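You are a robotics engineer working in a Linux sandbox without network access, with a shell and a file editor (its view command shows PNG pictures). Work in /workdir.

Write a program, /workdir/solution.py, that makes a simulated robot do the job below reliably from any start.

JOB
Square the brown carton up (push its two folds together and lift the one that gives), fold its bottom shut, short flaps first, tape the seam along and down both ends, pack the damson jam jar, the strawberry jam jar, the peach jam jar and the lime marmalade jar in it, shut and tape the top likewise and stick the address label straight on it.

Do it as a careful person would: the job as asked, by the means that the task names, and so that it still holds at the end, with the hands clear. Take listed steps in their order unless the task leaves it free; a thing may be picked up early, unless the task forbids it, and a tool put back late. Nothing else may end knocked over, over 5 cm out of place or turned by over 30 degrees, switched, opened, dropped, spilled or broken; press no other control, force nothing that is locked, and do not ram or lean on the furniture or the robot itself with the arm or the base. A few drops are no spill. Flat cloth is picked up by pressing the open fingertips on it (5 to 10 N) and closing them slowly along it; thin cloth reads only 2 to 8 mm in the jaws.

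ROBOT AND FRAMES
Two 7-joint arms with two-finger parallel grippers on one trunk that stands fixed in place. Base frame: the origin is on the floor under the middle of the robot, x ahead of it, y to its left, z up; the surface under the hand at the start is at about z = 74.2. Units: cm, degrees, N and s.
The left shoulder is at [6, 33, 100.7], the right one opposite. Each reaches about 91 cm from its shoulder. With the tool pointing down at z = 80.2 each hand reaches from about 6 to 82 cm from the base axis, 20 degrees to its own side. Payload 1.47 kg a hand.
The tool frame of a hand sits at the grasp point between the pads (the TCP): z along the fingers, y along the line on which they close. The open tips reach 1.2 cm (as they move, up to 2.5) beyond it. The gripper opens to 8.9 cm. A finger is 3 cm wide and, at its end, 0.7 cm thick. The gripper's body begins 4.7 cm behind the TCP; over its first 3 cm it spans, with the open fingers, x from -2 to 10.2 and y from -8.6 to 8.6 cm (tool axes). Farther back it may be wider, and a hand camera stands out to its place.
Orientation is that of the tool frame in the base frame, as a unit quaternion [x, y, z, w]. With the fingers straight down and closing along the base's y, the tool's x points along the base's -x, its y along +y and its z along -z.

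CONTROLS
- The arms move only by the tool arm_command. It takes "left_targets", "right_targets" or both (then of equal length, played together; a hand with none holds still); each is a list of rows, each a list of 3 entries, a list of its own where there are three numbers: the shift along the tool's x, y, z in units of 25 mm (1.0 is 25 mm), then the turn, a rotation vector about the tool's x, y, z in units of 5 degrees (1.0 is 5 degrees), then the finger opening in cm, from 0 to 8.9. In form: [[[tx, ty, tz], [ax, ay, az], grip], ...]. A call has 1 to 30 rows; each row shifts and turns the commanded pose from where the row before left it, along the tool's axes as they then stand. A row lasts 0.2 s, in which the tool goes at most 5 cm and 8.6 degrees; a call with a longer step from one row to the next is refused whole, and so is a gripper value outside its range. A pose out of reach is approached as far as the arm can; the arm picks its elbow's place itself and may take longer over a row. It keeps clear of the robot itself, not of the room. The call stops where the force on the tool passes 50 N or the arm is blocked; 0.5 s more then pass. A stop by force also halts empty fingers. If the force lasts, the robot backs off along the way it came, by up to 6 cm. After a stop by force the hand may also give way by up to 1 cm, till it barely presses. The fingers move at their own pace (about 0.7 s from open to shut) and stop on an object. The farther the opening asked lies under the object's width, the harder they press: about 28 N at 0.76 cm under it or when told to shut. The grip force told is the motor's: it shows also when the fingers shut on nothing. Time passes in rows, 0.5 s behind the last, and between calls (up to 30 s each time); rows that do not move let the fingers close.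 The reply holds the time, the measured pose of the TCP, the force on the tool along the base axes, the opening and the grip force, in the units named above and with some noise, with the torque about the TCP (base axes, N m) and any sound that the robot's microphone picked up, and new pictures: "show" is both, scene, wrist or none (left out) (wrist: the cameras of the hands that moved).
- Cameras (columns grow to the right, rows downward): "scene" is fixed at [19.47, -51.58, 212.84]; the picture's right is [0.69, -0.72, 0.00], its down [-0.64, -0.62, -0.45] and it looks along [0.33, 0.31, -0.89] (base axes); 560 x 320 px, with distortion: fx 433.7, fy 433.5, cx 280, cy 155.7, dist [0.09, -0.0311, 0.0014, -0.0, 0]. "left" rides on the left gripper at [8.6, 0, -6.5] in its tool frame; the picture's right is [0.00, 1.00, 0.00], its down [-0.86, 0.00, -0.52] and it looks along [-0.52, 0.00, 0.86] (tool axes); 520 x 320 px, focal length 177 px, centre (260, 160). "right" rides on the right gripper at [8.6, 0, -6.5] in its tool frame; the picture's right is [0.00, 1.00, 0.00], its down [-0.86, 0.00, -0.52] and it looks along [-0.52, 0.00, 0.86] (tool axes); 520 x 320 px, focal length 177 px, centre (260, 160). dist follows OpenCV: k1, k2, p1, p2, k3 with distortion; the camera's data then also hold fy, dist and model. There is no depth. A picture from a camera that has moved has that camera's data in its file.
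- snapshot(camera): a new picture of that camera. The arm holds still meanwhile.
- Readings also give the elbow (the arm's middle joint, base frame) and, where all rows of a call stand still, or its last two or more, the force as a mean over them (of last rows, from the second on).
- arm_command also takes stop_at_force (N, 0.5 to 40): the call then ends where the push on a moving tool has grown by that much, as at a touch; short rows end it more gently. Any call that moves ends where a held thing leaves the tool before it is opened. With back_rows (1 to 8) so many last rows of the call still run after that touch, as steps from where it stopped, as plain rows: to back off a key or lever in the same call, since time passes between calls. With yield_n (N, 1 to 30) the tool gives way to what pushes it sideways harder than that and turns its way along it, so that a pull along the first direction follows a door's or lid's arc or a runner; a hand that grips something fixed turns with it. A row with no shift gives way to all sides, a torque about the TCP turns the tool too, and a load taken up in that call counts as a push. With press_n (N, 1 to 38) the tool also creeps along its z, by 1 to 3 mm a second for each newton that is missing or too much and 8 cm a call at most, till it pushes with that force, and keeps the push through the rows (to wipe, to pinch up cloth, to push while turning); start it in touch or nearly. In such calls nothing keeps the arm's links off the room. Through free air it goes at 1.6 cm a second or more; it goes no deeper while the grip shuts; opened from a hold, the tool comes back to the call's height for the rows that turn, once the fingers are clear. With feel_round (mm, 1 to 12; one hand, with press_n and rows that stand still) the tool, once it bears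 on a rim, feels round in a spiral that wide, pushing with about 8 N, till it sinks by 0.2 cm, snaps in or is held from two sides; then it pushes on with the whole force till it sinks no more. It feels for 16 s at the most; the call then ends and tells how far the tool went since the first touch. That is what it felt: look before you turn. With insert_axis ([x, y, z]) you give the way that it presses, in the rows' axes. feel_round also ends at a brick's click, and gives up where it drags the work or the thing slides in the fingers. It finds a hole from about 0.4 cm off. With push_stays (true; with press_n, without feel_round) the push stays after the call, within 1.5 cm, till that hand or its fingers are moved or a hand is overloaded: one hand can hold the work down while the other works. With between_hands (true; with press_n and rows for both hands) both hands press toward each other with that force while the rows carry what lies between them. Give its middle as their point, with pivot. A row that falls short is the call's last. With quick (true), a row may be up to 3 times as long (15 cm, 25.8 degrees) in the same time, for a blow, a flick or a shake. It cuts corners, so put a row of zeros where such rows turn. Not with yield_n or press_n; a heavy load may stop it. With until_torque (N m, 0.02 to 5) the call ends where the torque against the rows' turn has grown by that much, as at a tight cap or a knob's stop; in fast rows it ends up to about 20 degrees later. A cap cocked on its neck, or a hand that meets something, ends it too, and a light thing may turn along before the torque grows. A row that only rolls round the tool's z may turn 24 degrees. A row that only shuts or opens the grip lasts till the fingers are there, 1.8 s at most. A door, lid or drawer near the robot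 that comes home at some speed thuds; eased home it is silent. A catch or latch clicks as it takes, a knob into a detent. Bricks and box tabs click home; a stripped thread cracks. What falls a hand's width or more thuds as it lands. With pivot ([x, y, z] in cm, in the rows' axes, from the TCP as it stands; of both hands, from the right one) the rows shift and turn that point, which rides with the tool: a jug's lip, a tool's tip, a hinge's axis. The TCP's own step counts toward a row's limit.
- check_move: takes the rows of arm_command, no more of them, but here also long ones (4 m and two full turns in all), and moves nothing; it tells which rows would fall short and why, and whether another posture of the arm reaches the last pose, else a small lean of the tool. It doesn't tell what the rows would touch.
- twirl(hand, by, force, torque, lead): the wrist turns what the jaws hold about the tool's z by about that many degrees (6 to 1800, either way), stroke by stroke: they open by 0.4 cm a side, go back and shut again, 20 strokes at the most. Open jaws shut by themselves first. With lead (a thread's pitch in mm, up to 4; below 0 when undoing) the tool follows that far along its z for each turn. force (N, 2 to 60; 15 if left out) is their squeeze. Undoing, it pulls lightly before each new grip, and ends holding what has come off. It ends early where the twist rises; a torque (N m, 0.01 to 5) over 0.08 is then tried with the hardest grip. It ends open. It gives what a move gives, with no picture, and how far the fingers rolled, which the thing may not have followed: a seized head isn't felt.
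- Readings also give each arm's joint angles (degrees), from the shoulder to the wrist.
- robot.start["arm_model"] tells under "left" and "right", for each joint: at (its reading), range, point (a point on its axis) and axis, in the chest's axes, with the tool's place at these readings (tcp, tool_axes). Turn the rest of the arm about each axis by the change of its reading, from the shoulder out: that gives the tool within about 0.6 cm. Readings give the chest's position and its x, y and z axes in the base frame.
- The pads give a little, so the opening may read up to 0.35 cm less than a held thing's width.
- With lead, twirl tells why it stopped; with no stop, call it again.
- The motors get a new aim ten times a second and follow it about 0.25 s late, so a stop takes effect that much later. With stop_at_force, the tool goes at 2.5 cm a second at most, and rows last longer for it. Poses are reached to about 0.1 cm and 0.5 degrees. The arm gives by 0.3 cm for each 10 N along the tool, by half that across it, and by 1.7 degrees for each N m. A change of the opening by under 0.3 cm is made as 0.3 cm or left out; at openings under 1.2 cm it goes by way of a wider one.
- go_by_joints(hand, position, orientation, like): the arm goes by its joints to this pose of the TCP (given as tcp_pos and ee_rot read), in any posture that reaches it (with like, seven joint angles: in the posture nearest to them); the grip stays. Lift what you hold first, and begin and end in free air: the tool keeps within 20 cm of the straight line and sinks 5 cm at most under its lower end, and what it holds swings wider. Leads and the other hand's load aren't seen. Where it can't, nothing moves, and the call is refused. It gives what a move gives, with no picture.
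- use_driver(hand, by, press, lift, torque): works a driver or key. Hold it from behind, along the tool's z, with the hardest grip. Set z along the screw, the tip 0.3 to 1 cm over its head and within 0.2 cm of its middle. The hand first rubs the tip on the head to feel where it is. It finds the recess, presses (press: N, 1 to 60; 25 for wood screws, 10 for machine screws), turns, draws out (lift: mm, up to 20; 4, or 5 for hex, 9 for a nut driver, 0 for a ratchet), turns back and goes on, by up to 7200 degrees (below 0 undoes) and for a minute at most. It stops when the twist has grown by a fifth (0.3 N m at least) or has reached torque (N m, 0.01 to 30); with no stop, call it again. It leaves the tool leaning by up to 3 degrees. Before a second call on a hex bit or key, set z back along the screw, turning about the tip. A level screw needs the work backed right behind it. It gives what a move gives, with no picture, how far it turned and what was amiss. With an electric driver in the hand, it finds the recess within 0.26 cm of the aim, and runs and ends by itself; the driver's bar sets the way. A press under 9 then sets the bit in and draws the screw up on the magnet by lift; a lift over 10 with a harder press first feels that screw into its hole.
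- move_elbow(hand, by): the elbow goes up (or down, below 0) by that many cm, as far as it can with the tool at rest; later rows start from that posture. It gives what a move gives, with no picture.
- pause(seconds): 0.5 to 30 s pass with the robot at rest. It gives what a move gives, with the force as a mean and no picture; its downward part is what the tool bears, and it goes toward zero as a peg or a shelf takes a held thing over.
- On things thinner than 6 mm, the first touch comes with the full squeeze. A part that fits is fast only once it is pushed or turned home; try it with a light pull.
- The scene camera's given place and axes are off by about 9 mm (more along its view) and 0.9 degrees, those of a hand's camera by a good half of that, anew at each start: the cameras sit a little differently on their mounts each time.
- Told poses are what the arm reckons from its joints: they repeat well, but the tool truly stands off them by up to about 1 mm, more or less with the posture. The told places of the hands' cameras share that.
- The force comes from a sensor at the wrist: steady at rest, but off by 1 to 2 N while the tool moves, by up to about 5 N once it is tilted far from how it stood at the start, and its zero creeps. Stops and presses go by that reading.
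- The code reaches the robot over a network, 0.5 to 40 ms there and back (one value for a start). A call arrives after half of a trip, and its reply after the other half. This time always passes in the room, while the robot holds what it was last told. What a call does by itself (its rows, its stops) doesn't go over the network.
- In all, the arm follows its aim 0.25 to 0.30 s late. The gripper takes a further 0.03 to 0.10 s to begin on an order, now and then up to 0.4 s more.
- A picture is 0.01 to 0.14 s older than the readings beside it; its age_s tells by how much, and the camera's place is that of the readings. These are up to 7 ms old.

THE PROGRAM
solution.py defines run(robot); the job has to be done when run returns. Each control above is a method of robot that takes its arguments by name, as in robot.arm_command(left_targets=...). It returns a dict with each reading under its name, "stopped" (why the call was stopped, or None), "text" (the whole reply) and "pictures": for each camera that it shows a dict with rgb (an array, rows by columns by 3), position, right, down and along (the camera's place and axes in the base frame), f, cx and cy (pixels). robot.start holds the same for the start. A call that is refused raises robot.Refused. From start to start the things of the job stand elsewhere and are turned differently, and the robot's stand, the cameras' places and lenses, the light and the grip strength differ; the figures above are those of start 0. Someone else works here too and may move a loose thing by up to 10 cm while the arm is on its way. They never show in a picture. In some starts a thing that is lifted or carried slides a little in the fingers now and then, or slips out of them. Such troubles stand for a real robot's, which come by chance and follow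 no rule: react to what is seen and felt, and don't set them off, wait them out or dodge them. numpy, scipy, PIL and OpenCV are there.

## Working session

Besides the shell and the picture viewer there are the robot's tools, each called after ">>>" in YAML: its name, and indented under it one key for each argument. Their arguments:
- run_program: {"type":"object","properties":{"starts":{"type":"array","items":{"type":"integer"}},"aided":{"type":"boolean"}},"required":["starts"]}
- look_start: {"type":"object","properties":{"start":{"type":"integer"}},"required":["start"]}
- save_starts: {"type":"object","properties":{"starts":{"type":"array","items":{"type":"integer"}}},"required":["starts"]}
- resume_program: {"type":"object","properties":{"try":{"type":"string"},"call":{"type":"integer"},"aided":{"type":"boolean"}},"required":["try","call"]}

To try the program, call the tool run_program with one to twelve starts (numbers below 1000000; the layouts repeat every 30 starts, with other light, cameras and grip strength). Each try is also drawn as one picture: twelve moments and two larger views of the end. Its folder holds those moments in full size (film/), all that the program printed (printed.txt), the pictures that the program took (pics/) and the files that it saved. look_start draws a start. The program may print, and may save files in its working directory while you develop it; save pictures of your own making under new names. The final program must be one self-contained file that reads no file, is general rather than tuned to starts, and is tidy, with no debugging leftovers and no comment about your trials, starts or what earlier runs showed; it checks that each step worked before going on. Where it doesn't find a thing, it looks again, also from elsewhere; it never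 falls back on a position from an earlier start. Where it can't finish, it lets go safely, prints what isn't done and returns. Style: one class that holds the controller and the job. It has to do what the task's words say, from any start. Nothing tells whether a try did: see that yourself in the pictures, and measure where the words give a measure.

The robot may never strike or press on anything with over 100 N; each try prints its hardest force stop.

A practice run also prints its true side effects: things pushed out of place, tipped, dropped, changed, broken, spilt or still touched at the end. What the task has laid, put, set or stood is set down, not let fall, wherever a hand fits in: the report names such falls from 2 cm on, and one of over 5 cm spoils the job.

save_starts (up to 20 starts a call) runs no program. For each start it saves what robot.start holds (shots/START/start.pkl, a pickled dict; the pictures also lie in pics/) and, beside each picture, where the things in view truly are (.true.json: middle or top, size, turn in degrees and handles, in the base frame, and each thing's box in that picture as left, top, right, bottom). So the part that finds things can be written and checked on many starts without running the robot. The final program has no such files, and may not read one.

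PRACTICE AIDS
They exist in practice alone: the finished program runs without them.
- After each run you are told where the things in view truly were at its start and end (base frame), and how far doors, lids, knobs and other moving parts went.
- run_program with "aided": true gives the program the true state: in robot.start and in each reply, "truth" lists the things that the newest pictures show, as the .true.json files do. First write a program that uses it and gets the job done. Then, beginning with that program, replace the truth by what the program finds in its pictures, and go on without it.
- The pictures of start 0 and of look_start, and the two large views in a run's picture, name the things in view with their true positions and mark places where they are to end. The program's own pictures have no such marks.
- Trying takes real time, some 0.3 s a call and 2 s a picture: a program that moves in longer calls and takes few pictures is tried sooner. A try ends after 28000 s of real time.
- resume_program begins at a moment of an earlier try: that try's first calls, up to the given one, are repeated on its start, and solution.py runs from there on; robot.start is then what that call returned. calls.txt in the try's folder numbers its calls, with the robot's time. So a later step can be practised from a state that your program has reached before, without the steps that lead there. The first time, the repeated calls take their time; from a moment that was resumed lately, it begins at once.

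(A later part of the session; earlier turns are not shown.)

```bash
cd /workdir && ls dev && wc -l dev/p*.py
```

```text
b.sh
cal.py
core.py
dbg.py
dry.py
dryjob.py
ed.py
fitik.py
flap.py
gun.py
kin.py
kv.py
l.sh
m.sh
mats.pkl
mont.py
old
p0_head.py
p0_shapes.py
p1_motion.py
p2_vision.py
p3_box.py
p4_tape.py
p5_jars.py
p6_run.py
r.sh
shots.py
study.py
study2.py
study3.py
truth.py
vis.py
x1.py
x2.py
x3.py
  123 dev/p0_head.py
  153 dev/p0_shapes.py
  143 dev/p1_motion.py
  211 dev/p2_vision.py
  288 dev/p3_box.py
  135 dev/p4_tape.py
  118 dev/p5_jars.py
   24 dev/p6_run.py
 1195 total
```

```bash
cd /workdir && cat dev/p0_head.py dev/p1_motion.py
```

```text
"""Square up a flat carton, tape its bottom, pack four jars, tape its top and stick the label on.

Units are cm, degrees and N in the robot's base frame. A pose is (TCP position, tool axes, finger opening).
The carton's frame: u runs along its length from its left end to its right end, v across it away from the
robot; s, t and h are distances along u, v and upward from the middle of its walls.
"""
import itertools
import re

import cv2
import numpy as np
from scipy.optimize import least_squares
from scipy.spatial.transform import Rotation

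X, Y, Z = np.eye(3)
HANDS = ('left', 'right')
SIDE = {'left': 1, 'right': -1}

# The robot.
SHOULDER = {'left': np.array([6, 33, 100.7]), 'right': np.array([6, -33, 100.7])}
CAMERA_PLACE, CAMERA_TILT = np.array([8.6, 0, -6.5]), -31
WRIST_LENGTH = 24.7
ARM_GIVE, WRIST_GIVE = 0.05, 2.8e-4  # cm for each N, and radians for each N cm
DOWN = np.diag([1.0, -1.0, -1.0])  # fingers down, camera on the far side
REST = {'left': np.array([38.0, 36, 112]), 'right': np.array([46.0, -36, 114])}
ELBOW_UP = [0, -10, 0, 110, 0, 80, 0]
ELBOW_OUT = {'left': [-40, 50, 75, 110, 30, 30, -20], 'right': [-70, 35, 65, 115, 30, 55, -40]}

# The carton. Heights are from the middle of its walls.
HALF_LENGTH, HALF_WIDTH, FLAP, CARD = 10.0, 7.0, 7.0, 0.38
SHORT_HINGE, LONG_HINGE, LID = 4.2, 4.58, 4.96
FLAT_HALF_LENGTH = 17.2
MAT_TOP = 74.2
MIDDLE_HEIGHT = {'flat': 0.55, 'lying': 7.38, 'on flaps': 11.58, 'upright': 4.96}

# The tape gun, from the middle of its outline: along it toward the roller, and across it toward the roll.
GUN_GRIP, GUN_ROLLER, GUN_ROLL = np.array([-5.2, -1.74, 0.25]), np.array([14.1, -5.0, 0]), np.array([4.1, 0.95, 0])
GUN_HEIGHT, GUN_LEAN, GUN_SAG, ROLLER_RADIUS, EDGE_RADIUS = 76.9, 42, 46.5, 1.2, 1.55

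JARS = ('damson jam jar', 'strawberry jam jar', 'peach jam jar', 'lime marmalade jar')
JAR_RADIUS, JAR_HEIGHT, TABLE_TOP = 2.5, 6.2, 74.0
JAR_SLOTS = ((-3.9, 2.9, 22), (3.9, 2.9, 22), (-3.9, -2.9, 0), (3.9, -2.9, 0))  # s, t, and the hand's tilt
LABEL_HALF_SIZE, LABEL_HEIGHT = np.array([5.7, 4.6, 0]), 81.5
MAT_HALF_SIZE = np.array([16, 22, 0])

# Ranges of hue, each with a range of saturation.
COLOURS = {'card': [(17, 50, 0.27, 1)], 'mat': [(122, 190, 0.2, 1)], 'red': [(-15, 15, 0.45, 1)],
           'grey': [(0, 360, 0, 0.24)], 'damson jam jar': [(255, 335, 0.33, 1)],
           'strawberry jam jar': [(-15, 13, 0.45, 1)], 'peach jam jar': [(14, 27, 0.42, 1), (27, 42, 0.6, 1)],
           'lime marmalade jar': [(58, 120, 0.33, 1)]}


def sin(degrees):
    return np.sin(np.radians(degrees))


def cos(degrees):
    return np.cos(np.radians(degrees))


def unit(vector):
    return np.asarray(vector, float) / np.linalg.norm(vector)


def heading(degrees):
    return np.array([cos(degrees), sin(degrees), 0.0])


def bearing(vector):
    return np.degrees(np.arctan2(vector[1], vector[0]))


def turned(axis, degrees):
    return cv2.Rodrigues(unit(axis) * np.radians(degrees))[0]


def turn_vector(matrix):
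    return np.degrees(cv2.Rodrigues(matrix)[0].ravel())


def tool_axes(fingers, camera):
    """Tool axes with the fingers along one direction and the camera's side toward another."""
    z = unit(fingers)
    x = unit(camera - z * (camera @ z))
    return np.column_stack([x, np.cross(z, x), z])


def leaning(toward, tilt, camera):
    """Tool axes with the fingers down and the wrist leaning toward a level direction."""
    return tool_axes(-sin(tilt) * unit(toward) - cos(tilt) * Z, camera)


def finger_reach(opening):
    """How far the fingertips stand beyond the TCP."""
    return 1.2 + 1.3 * np.sqrt(max(0.0, 1 - (opening / 8.9) ** 2.2))


def by_tips(tips, axes, opening=0.0):
    return tips - finger_reach(opening) * axes[:, 2], axes, opening


def moved(pose, shift):
    return (pose[0] + shift, *pose[1:])


def swing_and_twist(hand, axes):
    """Tool axes as a swing of the fingers from straight down and a twist about them, within the wrist's range."""
    across = np.cross(-Z, axes[:, 2])
    size = np.linalg.norm(across)
    swing = across / size * np.arctan2(size, -axes[2, 2]) if size > 1e-9 else np.zeros(3)
    rest = DOWN @ cv2.Rodrigues(swing)[0].T @ axes
    twist = bearing(rest[:, 0])
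    return swing, twist + 360 * SIDE[hand] * (twist * SIDE[hand] < -172)


def reach_left_over(hand, pose):
    """How much farther the arm could stretch at this pose."""
    arm = pose[0] - WRIST_LENGTH * pose[1][:, 2] - SHOULDER[hand]
    along = unit(arm) @ pose[1][:, 2]
    return np.sqrt(64.9 ** 2 - (7.6 * along) ** 2) + 7.6 * np.sqrt(1 - along ** 2) - np.linalg.norm(arm)




class Trouble(Exception):
    """A step did not work."""


class Slipped(Trouble):
    """What a hand carried has left it."""


class CartonPacker:
    def __init__(self, robot):
        self.robot = robot
        self.reading = dict(robot.start)
        self.aim = {hand: (*self.pose(hand), 0.0 if self.reading[hand + '_finger_force'] > 10
                           else min(8.9, self.opening(hand))) for hand in HANDS}
        self.camera_error = {hand: np.zeros(6) for hand in HANDS}
        self.white = {hand: np.ones(3, np.float32) for hand in HANDS}
        self.held = self.mat = self.label = self.gun = self.gun_home = self.roller = self.gun_axes = None
        self.middle, self.u, self.v, self.stance, self.splay = np.zeros(3), -Y, X, 'flat', 0
        self.bottom_shut = self.top_shut = False
        self.jars, self.packed, self.sounds = {}, [], ''

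    # ---------------------------------------------------------------- readings and motion

    def call(self, control, **arguments):
        reply = getattr(self.robot, control)(**arguments)
        self.reading.update(reply)
        self.sounds += reply.get('heard') or ''
        return reply

    def pose(self, hand):
        return (np.array(self.reading[hand + '_tcp_pos'], float),
                Rotation.from_quat(self.reading[hand + '_ee_rot']).as_matrix())

    def opening(self, hand):
        return self.reading[hand + '_gripper_width']

    def force(self, hand):
        return np.array(self.reading[hand + '_contact_force'], float)

    def tips(self, hand):
        position, axes = self.pose(hand)
        return position + finger_reach(min(8.9, self.opening(hand))) * axes[:, 2]

    def path(self, ways, step, turn, rows, on):
        """The poses, row by row, that take each hand through its waypoints."""
        paths = {hand: [self.aim[hand] if on else (*self.pose(hand), self.aim[hand][2])] for hand in ways}
        for index in range(max(map(len, ways.values()))):
            legs, count = {}, rows
            for hand, way in ways.items():
                start, given = paths[hand][-1], (*way[min(index, len(way) - 1)], None, None)
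                end = [old if new is None else new for old, new in zip(start, given)]
                (swing0, twist0), (swing1, twist1) = (swing_and_twist(hand, pose[1]) for pose in (start, end))
                degrees = np.degrees(np.linalg.norm(swing1 - swing0)) + abs(twist1 - twist0)
                if degrees < 40:
                    degrees = 1.05 * np.linalg.norm(turn_vector(start[1].T @ end[1]))
                count = max(count, int(np.ceil(max(np.linalg.norm(end[0] - start[0]) / step, degrees / turn))))
                legs[hand] = np.r_[start[0], swing0, twist0], np.r_[end[0], swing1, twist1], end[2]
            for hand, (first, last, opening) in legs.items():
                for row in np.linspace(first, last, count + 1)[1:]:
                    paths[hand].append((row[:3], cv2.Rodrigues(row[3:6])[0] @ DOWN @ turned(Z, row[6]), opening))
        return paths

    @staticmethod
    def rows_of(path):
        return [[(axes.T @ (end - start) / 2.5).tolist(), (turn_vector(axes.T @ end_axes) / 5).tolist(), float(opening)]
                for (start, axes, _), (end, end_axes, opening) in zip(path, path[1:])]

    def move(self, left=None, right=None, step=4.5, turn=8.4, rows=1, hold=0, on=False, **options):
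        """Take the hands through poses; a part left out or None stays. Tells whether they got there untouched.

        The way starts from the measured pose, or with `on` from the last aim, which keeps a push as it is.
        """
        ways = {hand: way if isinstance(way, list) else [way]
                for hand, way in zip(HANDS, (left, right)) if way is not None}
        paths = {hand: path + path[-1:] * hold for hand, path in self.path(ways, step, turn, rows, on).items()}
        while min(map(len, paths.values())) > 1:
            parts = {hand: path[:31] for hand, path in paths.items()}
            reply = self.call('arm_command', **{hand + '_targets': self.rows_of(part) for hand, part in parts.items()},
                              **options)
            stop, short = reply['stopped'] or '', 'out of reach' in reply['text']
            for hand, part in parts.items():
                self.aim[hand] = (*self.pose(hand), part[-1][2]) if stop or short or 'press_n' in options else part[-1]
            self.check_hold()
            self.need(not short, 'a hand could not reach its place')
            if 'left the tool' in stop:
                row = int(re.search(r'row (\d+)', stop).group(1))
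                paths = self.path({hand: path[row:] for hand, path in paths.items()}, step, turn, 1, False)
            elif stop:
                self.need('stop_at_force' in options, 'a hand met something in its way')
                return False
            else:
                paths = {hand: path[30:] for hand, path in paths.items()}
        return True

    def shift(self, hand, by, **options):
        start = self.aim[hand] if options.get('on') else self.pose(hand)
        return self.move(**{hand: (start[0] + by,)}, **options)

    def grip(self, hand, opening):
        self.move(**{hand: (None, None, opening)}, on=True)
        return self.opening(hand)

    def bear(self, hand, push, free, travel=2.0):
        """Feel ahead till the hand pushes with a force and nothing sideways, by the reading `free` of no touch."""
        start, size = self.aim[hand][0], np.linalg.norm(push)
        for _ in range(14):
            felt, fingers = free - self.force(hand), self.aim[hand][1][:, 2]
            missing = push - felt
            if np.linalg.norm(missing) < max(1.0, 0.15 * size):
                return True
            if np.linalg.norm(self.pose(hand)[0] - start) > travel:
                break
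            step = 0.06 * missing - 0.035 * fingers * (fingers @ missing)
            if felt @ push < size:
                step = 0.4 * push / size
            self.shift(hand, step / max(1, np.linalg.norm(step) / 0.7), step=0.5, hold=1, on=True)
        return felt @ push > 0.6 * size ** 2

    def go(self, hand, pose, like):
        """Take a hand through free air to a pose, in the arm's posture that is nearest to some joint angles."""
        reply = self.call('go_by_joints', hand=hand, position=pose[0].tolist(), like=like,
                          orientation=Rotation.from_matrix(pose[1]).as_quat().tolist())
        self.aim[hand] = (*self.pose(hand), self.aim[hand][2])
        self.check_hold()
        self.need(not reply['stopped'], 'a hand met something in its way')

    def check_hold(self):
        """Notice when the fingers have shut on nothing, although they should carry a thing."""
        if self.held and self.opening(self.held[0]) < 1:
            name, self.held = self.held[1], None
            raise Slipped(f'the {name} slipped out of the fingers')

    def rest(self, hand):
        self.go(hand, (REST[hand], DOWN), ELBOW_UP)

    def need(self, condition, trouble):
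        if not condition:
            raise Trouble(trouble)

    def mark(self, tag, *values):
        pass
```

```bash
cd /workdir && cat dev/p0_shapes.py dev/p2_vision.py
```

```text
# A solid is a set of points that stands for its convex hull, and a shape is a list of solids.

def block(middle, half, axes=np.eye(3)):
    return middle + (np.array(list(itertools.product((-1, 1), repeat=3))) * half) @ axes.T


def drum(middle, radius, half_height):
    return np.array([middle + radius * heading(a) + z * Z for a in range(0, 360, 10) for z in (-half_height, half_height)])


def placed(shape, place, axes):
    return [place + solid @ axes.T for solid in shape]


def carton_shape(stance, skew=0.0, splay=0.0, bottom_shut=False, top_shut=False):
    """The carton about its middle. Its end walls are `skew` out of square; its open long flaps lean out by `splay`."""
    if stance == 'flat':
        return [block(-0.1 * Z, [FLAT_HALF_LENGTH, LONG_HINGE + FLAP, 0.45])]
    s, t = HALF_LENGTH + CARD / 2, HALF_WIDTH + CARD / 2
    shape = []
    for side in (-1, 1):
        shape += [block(side * t * Y, [s + CARD / 2, CARD / 2, LONG_HINGE]), block(side * s * X, [CARD / 2, t, LONG_HINGE])]
    for end, shut in ((1, top_shut), (-1, bottom_shut)):
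        if shut:
            shape.append(block(end * (LID - CARD / 2) * Z, [HALF_LENGTH, t + CARD / 2, CARD / 2]))
        for side in () if shut else (-1, 1):
            flap = end * cos(splay) * Z + side * sin(splay) * Y
            shape += [block(side * t * Y + end * LONG_HINGE * Z + FLAP / 2 * flap, [HALF_LENGTH, CARD / 2, FLAP / 2],
                            np.column_stack([X, np.cross(flap, X), flap])),
                      block(side * s * X + end * (SHORT_HINGE + FLAP / 2) * Z, [CARD / 2, HALF_WIDTH, FLAP / 2])]
    turn = turned(X, {'upright': 0, 'lying': 90, 'on flaps': 180}[stance])
    return placed(shape, np.zeros(3), turn @ np.column_stack([X, sin(skew) * X + cos(skew) * Y, Z]))


def gun_shape():
    """The red parts of the tape gun: the core of its roll and its handle."""
    return [drum(GUN_ROLL + 2.6 * Z, 3.7, 0.05), block([-9.2, GUN_GRIP[1], GUN_GRIP[2]], [6.1, 1.05, 1.4])]


def hand_shape(opening):
    """The two fingers, their links, and then the rest of the hand."""
    return ([block([0, side * (opening / 2 + 0.8), finger_reach(opening) - 3], [1.9, 1.3, 3.5]) for side in (-1, 1)]
            + [block([0, side * (opening / 4 + 4), -4.5], [2.2, 2.6, 2.2]) for side in (-1, 1)]
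            + [block([0, 0, -16], [5, 6, 11.5]), block([8, 0, -7.5], [3, 5, 2.5])])


def project(view, points):
    local = (points - view['place']) @ view['axes']
    return view['centre'] + view['f'] * local[..., :2] / np.maximum(local[..., 2:], 0.5)


def rays(view, pixels):
    return np.insert((pixels - view['centre']) / view['f'], 2, 1, axis=-1) @ view['axes'].T


def on_level(view, pixels, height):
    """Where the rays through some pixels meet a level plane."""
    along = rays(view, pixels)
    return view['place'] + along * (height - view['place'][2]) / np.minimum(along[..., 2:], -1e-3)


def drawn(view, shape):
    """How much of each pixel a shape covers."""
    rows, columns = view['hsv'].shape[:2]
    canvas = np.zeros((2 * rows, 2 * columns), np.uint8)
    for solid in shape:
        if ((solid - view['place']) @ view['axes'][:, 2]).max() > 1:
            cv2.fillConvexPoly(canvas, cv2.convexHull(np.int32(32 * project(view, solid) - 8)), 255, shift=4)
    return cv2.resize(canvas, (columns, rows), interpolation=cv2.INTER_AREA).astype(np.float32) / 255


def coloured(view, colour):
    hue, saturation, value = cv2.split(view['hsv'])
    return (value > 0.12) & np.any([((hue - first) % 360 < last - first) & (palest <= saturation) & (saturation <= deepest)
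                                    for first, last, palest, deepest in COLOURS[colour]], axis=0)


def grown(mask, pixels):
    return cv2.dilate(mask.astype(np.uint8), np.ones((2 * pixels + 1,) * 2, np.uint8)) > 0


def patches(mask, least):
    """The pixels of each connected patch of a mask, the largest first."""
    _, labels, stats, _ = cv2.connectedComponentsWithStats(grown(~grown(~mask, 1), 1).astype(np.uint8))
    order = [index for index in 1 + np.argsort(-stats[1:, 4]) if stats[index, 4] >= least]
    return [np.argwhere(labels == index)[:, ::-1] + 0.5 for index in order]


def corrected(view, error):
    """A view with its camera shifted along, and turned about, its own axes."""
    return {**view, 'place': view['place'] + view['axes'] @ error[:3],
            'axes': view['axes'] @ cv2.Rodrigues(np.radians(error[3:]))[0]}


def mount_errors(views):
    """How the hands' cameras must sit on their mounts for the rays to the same spots in different views to meet."""
    def gaps(one, other, pixels, other_pixels):
        base = unit(other['place'] - one['place'])
        a, b = (along / np.linalg.norm(along, axis=1, keepdims=True) for along in (rays(one, pixels), rays(other, other_pixels)))
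        across_a, across_b = np.cross(base, a), np.cross(base, b)
        return one['f'] * (across_a * b).sum(1) / np.sqrt((across_a ** 2 + across_b ** 2).sum(1))

    def misfit(errors):
        true = [corrected(view, errors[:6] if view['hand'] == 'left' else errors[6:]) for view in views]
        return np.concatenate([gaps(true[i], true[j], a, b) for i, j, a, b in pairs] + [0.5 * errors])

    finder, pairs = cv2.SIFT_create(contrastThreshold=0.01, enable_precise_upscale=True), []
    spots = [finder.detectAndCompute(np.uint8(255 * view['rgb'].mean(2)), np.uint8(view['clear'])) for view in views]
    for i, j in itertools.combinations(range(len(views)), 2):
        alike = [spots[i][0][best.queryIdx].pt + spots[j][0][best.trainIdx].pt
                 for best, second in cv2.BFMatcher().knnMatch(spots[i][1], spots[j][1], k=2)
                 if best.distance < 0.75 * second.distance]
        if len(alike) >= 8 and np.linalg.norm(views[i]['place'] - views[j]['place']) > 5:
            a, b = np.hsplit(np.array(alike) + 0.5, 2)
            near = abs(gaps(views[i], views[j], a, b)) < 8
            pairs.append((i, j, a[near], b[near]))
    errors = np.zeros(12)
    for scale in (2, 0.3):
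        errors = least_squares(misfit, errors, loss='cauchy', f_scale=scale).x
    return {'left': errors[:6], 'right': errors[6:]}


def fit(targets, model, guess, spread, blurs=(12, 5, 2)):
    """The values with which a model's outlines lie best on what pictures show, and how well they agree (0 to 1).

    A target is (pixels that show the thing, pixels that count); the model gives a drawing for each target.
    `spread` says how far the values may be from the guess, in cm or degrees.
    """
    def misfit(values, blur):
        parts = [cv2.resize((drawing - seen) * counts, None, fx=1.5 / blur, fy=1.5 / blur, interpolation=cv2.INTER_AREA)
                 for drawing, (seen, counts) in zip(model(values), targets)]
        parts = [cv2.GaussianBlur(part, (0, 0), 1.5).ravel() for part in parts]
        return np.r_[np.concatenate(parts) * np.sqrt(blur), (values - guess) / spread]

    best = np.array(guess, float)
    for blur in blurs:
        steps = np.eye(len(best)) * 0.2 * np.sqrt(blur)
        for _ in range(6):
            slopes = np.column_stack([(misfit(best + step, blur) - misfit(best - step, blur)) / (2 * step.max())
                                      for step in steps])
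            change = np.linalg.lstsq(slopes, -misfit(best, blur), rcond=None)[0]
            best += change
            if np.abs(change).max() < 0.02 * blur:
                break
    both = either = 0
    for drawing, (seen, counts) in zip(model(best), targets):
        inside = drawing > 0.5
        near = grown(inside, 1 + int(0.1 * np.sqrt(inside.sum()))) & counts
        both += (inside & seen & counts).sum()
        either += max(((inside | seen) & near).sum(), 0.4 * inside.sum(), 30)
    return best, both / either



    # ---------------------------------------------------------------- seeing

    def view(self, hand, picture=None):
        """A hand camera's picture with its true place, and with the pixels that no hand or arm hides."""
        picture = picture or self.call('snapshot', camera=hand)['pictures'][hand]
        rgb = cv2.GaussianBlur(picture['rgb'].astype(np.float32) / 255, (0, 0), 0.7)
        view = corrected({'hand': hand, 'rgb': rgb, 'hsv': cv2.cvtColor(rgb * self.white[hand], cv2.COLOR_RGB2HSV), 'f': picture['f'],
                          'place': np.array(picture['position']), 'centre': np.array([picture['cx'], picture['cy']]),
                          'axes': np.column_stack([picture[axis] for axis in ('right', 'down', 'along')])},
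                         self.camera_error[hand])
        other = HANDS[hand == 'left']
        position, axes = self.pose(other)
        forearm = np.vstack([block(joint, 6) for joint in (position - WRIST_LENGTH * axes[:, 2],
                                                           np.array(self.reading[other + '_elbow']))])
        hidden = (placed(hand_shape(min(8.9, self.opening(hand)))[:4], *self.pose(hand))
                  + placed(hand_shape(min(8.9, self.opening(other))), position, axes) + [forearm])
        return {**view, 'clear': drawn(view, hidden) == 0}

    @staticmethod
    def camera_at(hand, target, offset, down=-X):
        """The pose of an open hand whose camera sees a target well clear of the fingers, from as near an offset as it can."""
        place = target + offset
        while True:
            axes = tool_axes(target - place, down) @ turned(Y, 15 + CAMERA_TILT) @ turned(Z, 180)
            pose = place - axes @ CAMERA_PLACE, axes, 8.9
            spare = reach_left_over(hand, pose)
            if 2.5 < spare < 42:
                return pose
            place = place + unit(SHOULDER[hand] + 10 * Z - place) * (1 if spare < 20 else -1)

    def look(self, hand, target, offset, down=-X):
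        self.move(**{hand: self.camera_at(hand, target, offset, down)})
        return self.view(hand)

    def survey(self):
        """Look over the table from several places: find the mat and the jars, and calibrate the hands' cameras."""
        views = [self.view(hand, self.robot.start['pictures'][hand]) for hand in HANDS]
        for hand in HANDS:
            self.rest(hand)
        for target in ([62, -22, MAT_TOP], [55, -40, MAT_TOP], [55, 0, MAT_TOP]):
            views.append(self.look('right', np.array(target), [-3, 0, 48]))
            self.mat = self.fit_mat(views[-1])
            if self.mat is not None:
                break
        self.need(self.mat is not None, 'the packing mat is not to be seen')
        overview, targets = len(views) - 1, {'left': self.mat + 33 * Y, 'right': self.mat - 17 * Y}
        for offset, twist in (((-5, 4, 29), 60), ((-24, 5, 27), -5), ((-7, 0, 40), -10)):
            self.move(**{hand: self.camera_at(hand, target, np.multiply(offset, [1, SIDE[hand], 1]),
                                              -heading(SIDE[hand] * twist)) for hand, target in targets.items()})
            views += [self.view(hand) for hand in HANDS]
        views = self.calibrated(views)
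        self.mat = self.fit_mat(views[overview])
        self.mark('mat', self.mat)
        self.set_carton(self.mat, -Y, 'flat')
        self.gun = self.fit_gun(views[-1])
        for view in views[-4::2]:
            self.note_jars(view)
            self.label = self.fit_label(view, LABEL_HEIGHT) or self.label
        self.rest('left')

    def calibrated(self, views):
        """Set the cameras' errors and tints from the first views, and give these views as they truly are."""
        self.camera_error = mount_errors(views)
        self.mark('calibrated', *self.camera_error.values())
        for view in views[-2:]:
            table = view['clear'] & (drawn(view, [block(self.mat, [16, 45, 0])]) > 0) & coloured(view, 'grey')
            tint = np.median(view['rgb'][table & (view['hsv'][..., 2] < 0.95)], axis=0)
            self.white[view['hand']] = tint.mean() / tint
        return [{**corrected(view, self.camera_error[view['hand']]),
                 'hsv': cv2.cvtColor(view['rgb'] * self.white[view['hand']], cv2.COLOR_RGB2HSV)} for view in views]

    @staticmethod
    def fit_mat(view):
        """The middle of the green mat; or None."""
        green = [on_level(view, patch, MAT_TOP) for patch in patches(coloured(view, 'mat'), 300)]
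        if not green or len(green[0]) < 1000:
            return None
        points = np.vstack([part for part in green if np.linalg.norm(part.mean(0) - green[0].mean(0)) < 45])
        covered = grown(coloured(view, 'card') | coloured(view, 'red'), 2)
        values, _ = fit([(coloured(view, 'mat'), view['clear'] & ~covered)],
                        lambda values: [drawn(view, [block(np.r_[values, MAT_TOP], MAT_HALF_SIZE)])],
                        np.percentile(points[:, :2], [0.5, 99.5], axis=0).mean(0), [5, 5])
        return np.r_[values, MAT_TOP]

    def on_table(self, point):
        return abs(point[0] - self.mat[0]) < 19 and -45 < point[1] - self.mat[1] < 56

    def fit_carton(self, view):
        """The carton's middle, direction and skew in a picture, starting from where it should be; or None."""
        def outline(values):
            shape = carton_shape(self.stance, values[3], self.splay + values[4], self.bottom_shut, self.top_shut)
            return [drawn(view, placed(shape, np.r_[values[:2], self.middle[2]], turned(Z, values[2])))]

        card = grown(~grown(~coloured(view, 'card'), 2), 2)
        guesses = [np.r_[self.middle[:2], bearing(self.u), 0, 0]]
        for patch in patches(card & view['clear'], 1500)[:3]:
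            points = on_level(view, patch, self.middle[2] + (0 if self.stance == 'flat' else LID))
            place, size, angle = cv2.minAreaRect(points[:, :2].astype(np.float32))
            if self.on_table(place):
                guesses.append(np.r_[place, (angle + 90 * (size[1] > size[0]) - guesses[0][2] + 90) % 180 - 90
                                     + guesses[0][2], 0, 0])
        for guess in guesses:
            values, agreement = fit([(card, view['clear'])], outline, guess, [9, 9, 30, 10, 0.1 + self.splay / 3])
            self.mark('carton fit', values, agreement)
            if agreement > 0.9:
                return values
        return None

    def find_carton(self, beside_left=False):
        """Look where the carton stands. Gives how far its walls are out of square."""
        offset = {'flat': -2 * X + 32 * Z, 'lying': -17 * X + 27 * Z, 'on flaps': -3 * X + 33 * Z,
                  'upright': -3 * X + 35 * Z}[self.stance]
        if beside_left:
            offset = 8 * self.u - 4 * self.v + 28 * Z
        for aside in (0, 0, 8 * Z - 6 * X, 8 * Z - 10 * Y):
            before, values = self.middle, self.fit_carton(self.look('right', self.middle, offset + aside))
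            if values is not None:
                self.set_carton(values, heading(values[2]), self.stance)
                if np.linalg.norm(self.middle - before) < 6:
                    return values[3]
        self.need(False, 'the carton is not to be seen as it should stand')

    def fit_gun(self, view):
        """The middle and the direction of the tape gun where it lies; or None."""
        def outline(values):
            return [drawn(view, placed(gun_shape(), np.r_[values[:2], GUN_HEIGHT], turned(Z, values[2])))]

        red = coloured(view, 'red')
        parts = [on_level(view, patch, GUN_HEIGHT + 2).mean(0) for patch in patches(red, 150)[:5]]
        found = []
        for core, handle in itertools.permutations(parts, 2):
            if 10 < np.linalg.norm(core - handle) < 16 and self.on_table(core):
                yaw = bearing(core - handle) - 11
                guess = np.r_[(core - turned(Z, yaw) @ GUN_ROLL)[:2], yaw]
                found.append(fit([(red, view['clear'])], outline, guess, [3, 3, 20], (5, 2)))
        values, agreement = max(found, key=lambda one: one[1], default=(None, 0))
        self.mark('gun fit', values, agreement)
        return (np.r_[values[:2], GUN_HEIGHT], values[2]) if agreement > 0.7 else None

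    def find_gun(self):
        place = self.gun[0] if self.gun else self.mat - 32 * Y
        for offset in ([-6, 0, 32], [-6, 0, 32], [-10, 0, 45], [-10, 15, 45], [-10, -15, 45]):
            found = self.fit_gun(self.look('right', place, offset))
            if found and np.linalg.norm(found[0] - place) < 6:
                self.gun = found
                return
            place = found[0] if found else place
        self.need(False, 'the tape gun is not to be seen')

    def find_gun_in_hand(self):
        """Look how the gun hangs between the fingers, and so where its roller is. Tells whether it is well held."""
        view, (position, axes) = self.view('right'), self.pose('right')

        def in_hand(sag, along, deeper):
            turn = turned(Y, -sag) @ DOWN
            return turn @ ([along, 0, deeper] - GUN_GRIP), turn

        def outline(values):
            return [drawn(view, placed(placed(gun_shape()[:1], *in_hand(*values)), position, axes))]

        counts = view['clear'] & ~grown(drawn(view, placed(placed(gun_shape()[1:], *in_hand(GUN_SAG, 0, 0)), position, axes)) > 0, 8)
        values, agreement = fit([(coloured(view, 'red'), counts)], outline, [GUN_SAG, 0, 0], [10, 2, 0.3])
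        self.mark('gun in hand', values, agreement)
        place, turn = in_hand(*values)
        self.gun_axes, self.roller = turn @ DOWN, place + turn @ GUN_ROLLER
        return agreement > 0.8 and abs(values[0] - GUN_SAG) < 10 and abs(values[1]) < 2.5

    def fit_jar(self, view, name, foot=TABLE_TOP):
        """The middle of a jar that stands upright; or None."""
        def outline(values):
            return [drawn(view, [drum(np.r_[values, foot + JAR_HEIGHT / 2], JAR_RADIUS - 0.1, JAR_HEIGHT / 2)])]

        seen, found = coloured(view, name), []
        for patch in patches(seen & view['clear'], 60)[:6]:
            guess = on_level(view, patch, foot + 0.7 * JAR_HEIGHT).mean(0)
            if not self.on_table(guess) or (foot == TABLE_TOP and guess[1] < self.mat[1] + 8):
                continue
            lid = drawn(view, [drum(np.r_[guess[:2], foot + JAR_HEIGHT], JAR_RADIUS + 0.6, 0)]) > 0
            paper = (outline(guess[:2])[0] > 0) & ~lid & ~seen
            found.append(fit([(seen, view['clear'] & ~paper)], outline, guess[:2], [2, 2], (5, 2)))
        values, agreement = max(found, key=lambda one: one[1], default=(None, 0))
        self.mark('fit ' + name, values, agreement)
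        return np.r_[values, foot + JAR_HEIGHT / 2] if agreement > 0.6 else None

    def note_jars(self, view):
        for name in JARS:
            place = None if name in self.packed else self.fit_jar(view, name)
            if place is not None:
                self.jars[name] = place

    def fit_label(self, view, height):
        """The middle and the direction of the label, found by its red stripe; or None."""
        def outline(values):
            return [drawn(view, [block(np.r_[values[:2], height], LABEL_HALF_SIZE, turned(Z, values[2]))])]

        red, found = coloured(view, 'red'), []
        for patch in patches(grown(red, 2), 80)[:8]:
            points = on_level(view, patch, height)[:, :2]
            place, (variances, directions) = points.mean(0), np.linalg.eigh(np.cov(points.T))
            width, length = np.sqrt(12 * variances)
            if self.on_table(place) and 5 < length < 11 and width < 3.5:
                guess = np.r_[place, (bearing(directions[:, 0]) + 90) % 180 - 90]
                value = view['hsv'][..., 2]
                paper = coloured(view, 'grey') & (value > 0.62 * np.percentile(value[outline(guess)[0] > 0], 80))
                printed = drawn(view, [block(np.r_[place, height], LABEL_HALF_SIZE - [1.2, 0.8, 0], turned(Z, guess[2]))])
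                found.append(fit([(paper | (printed > 0), view['clear'])], outline, guess, [1.5, 1.5, 6], (3, 1.5)))
        values, agreement = max(found, key=lambda one: one[1], default=(None, 0))
        self.mark('label fit', values, agreement)
        return (np.r_[values[:2], height], values[2]) if agreement > 0.7 else None
```

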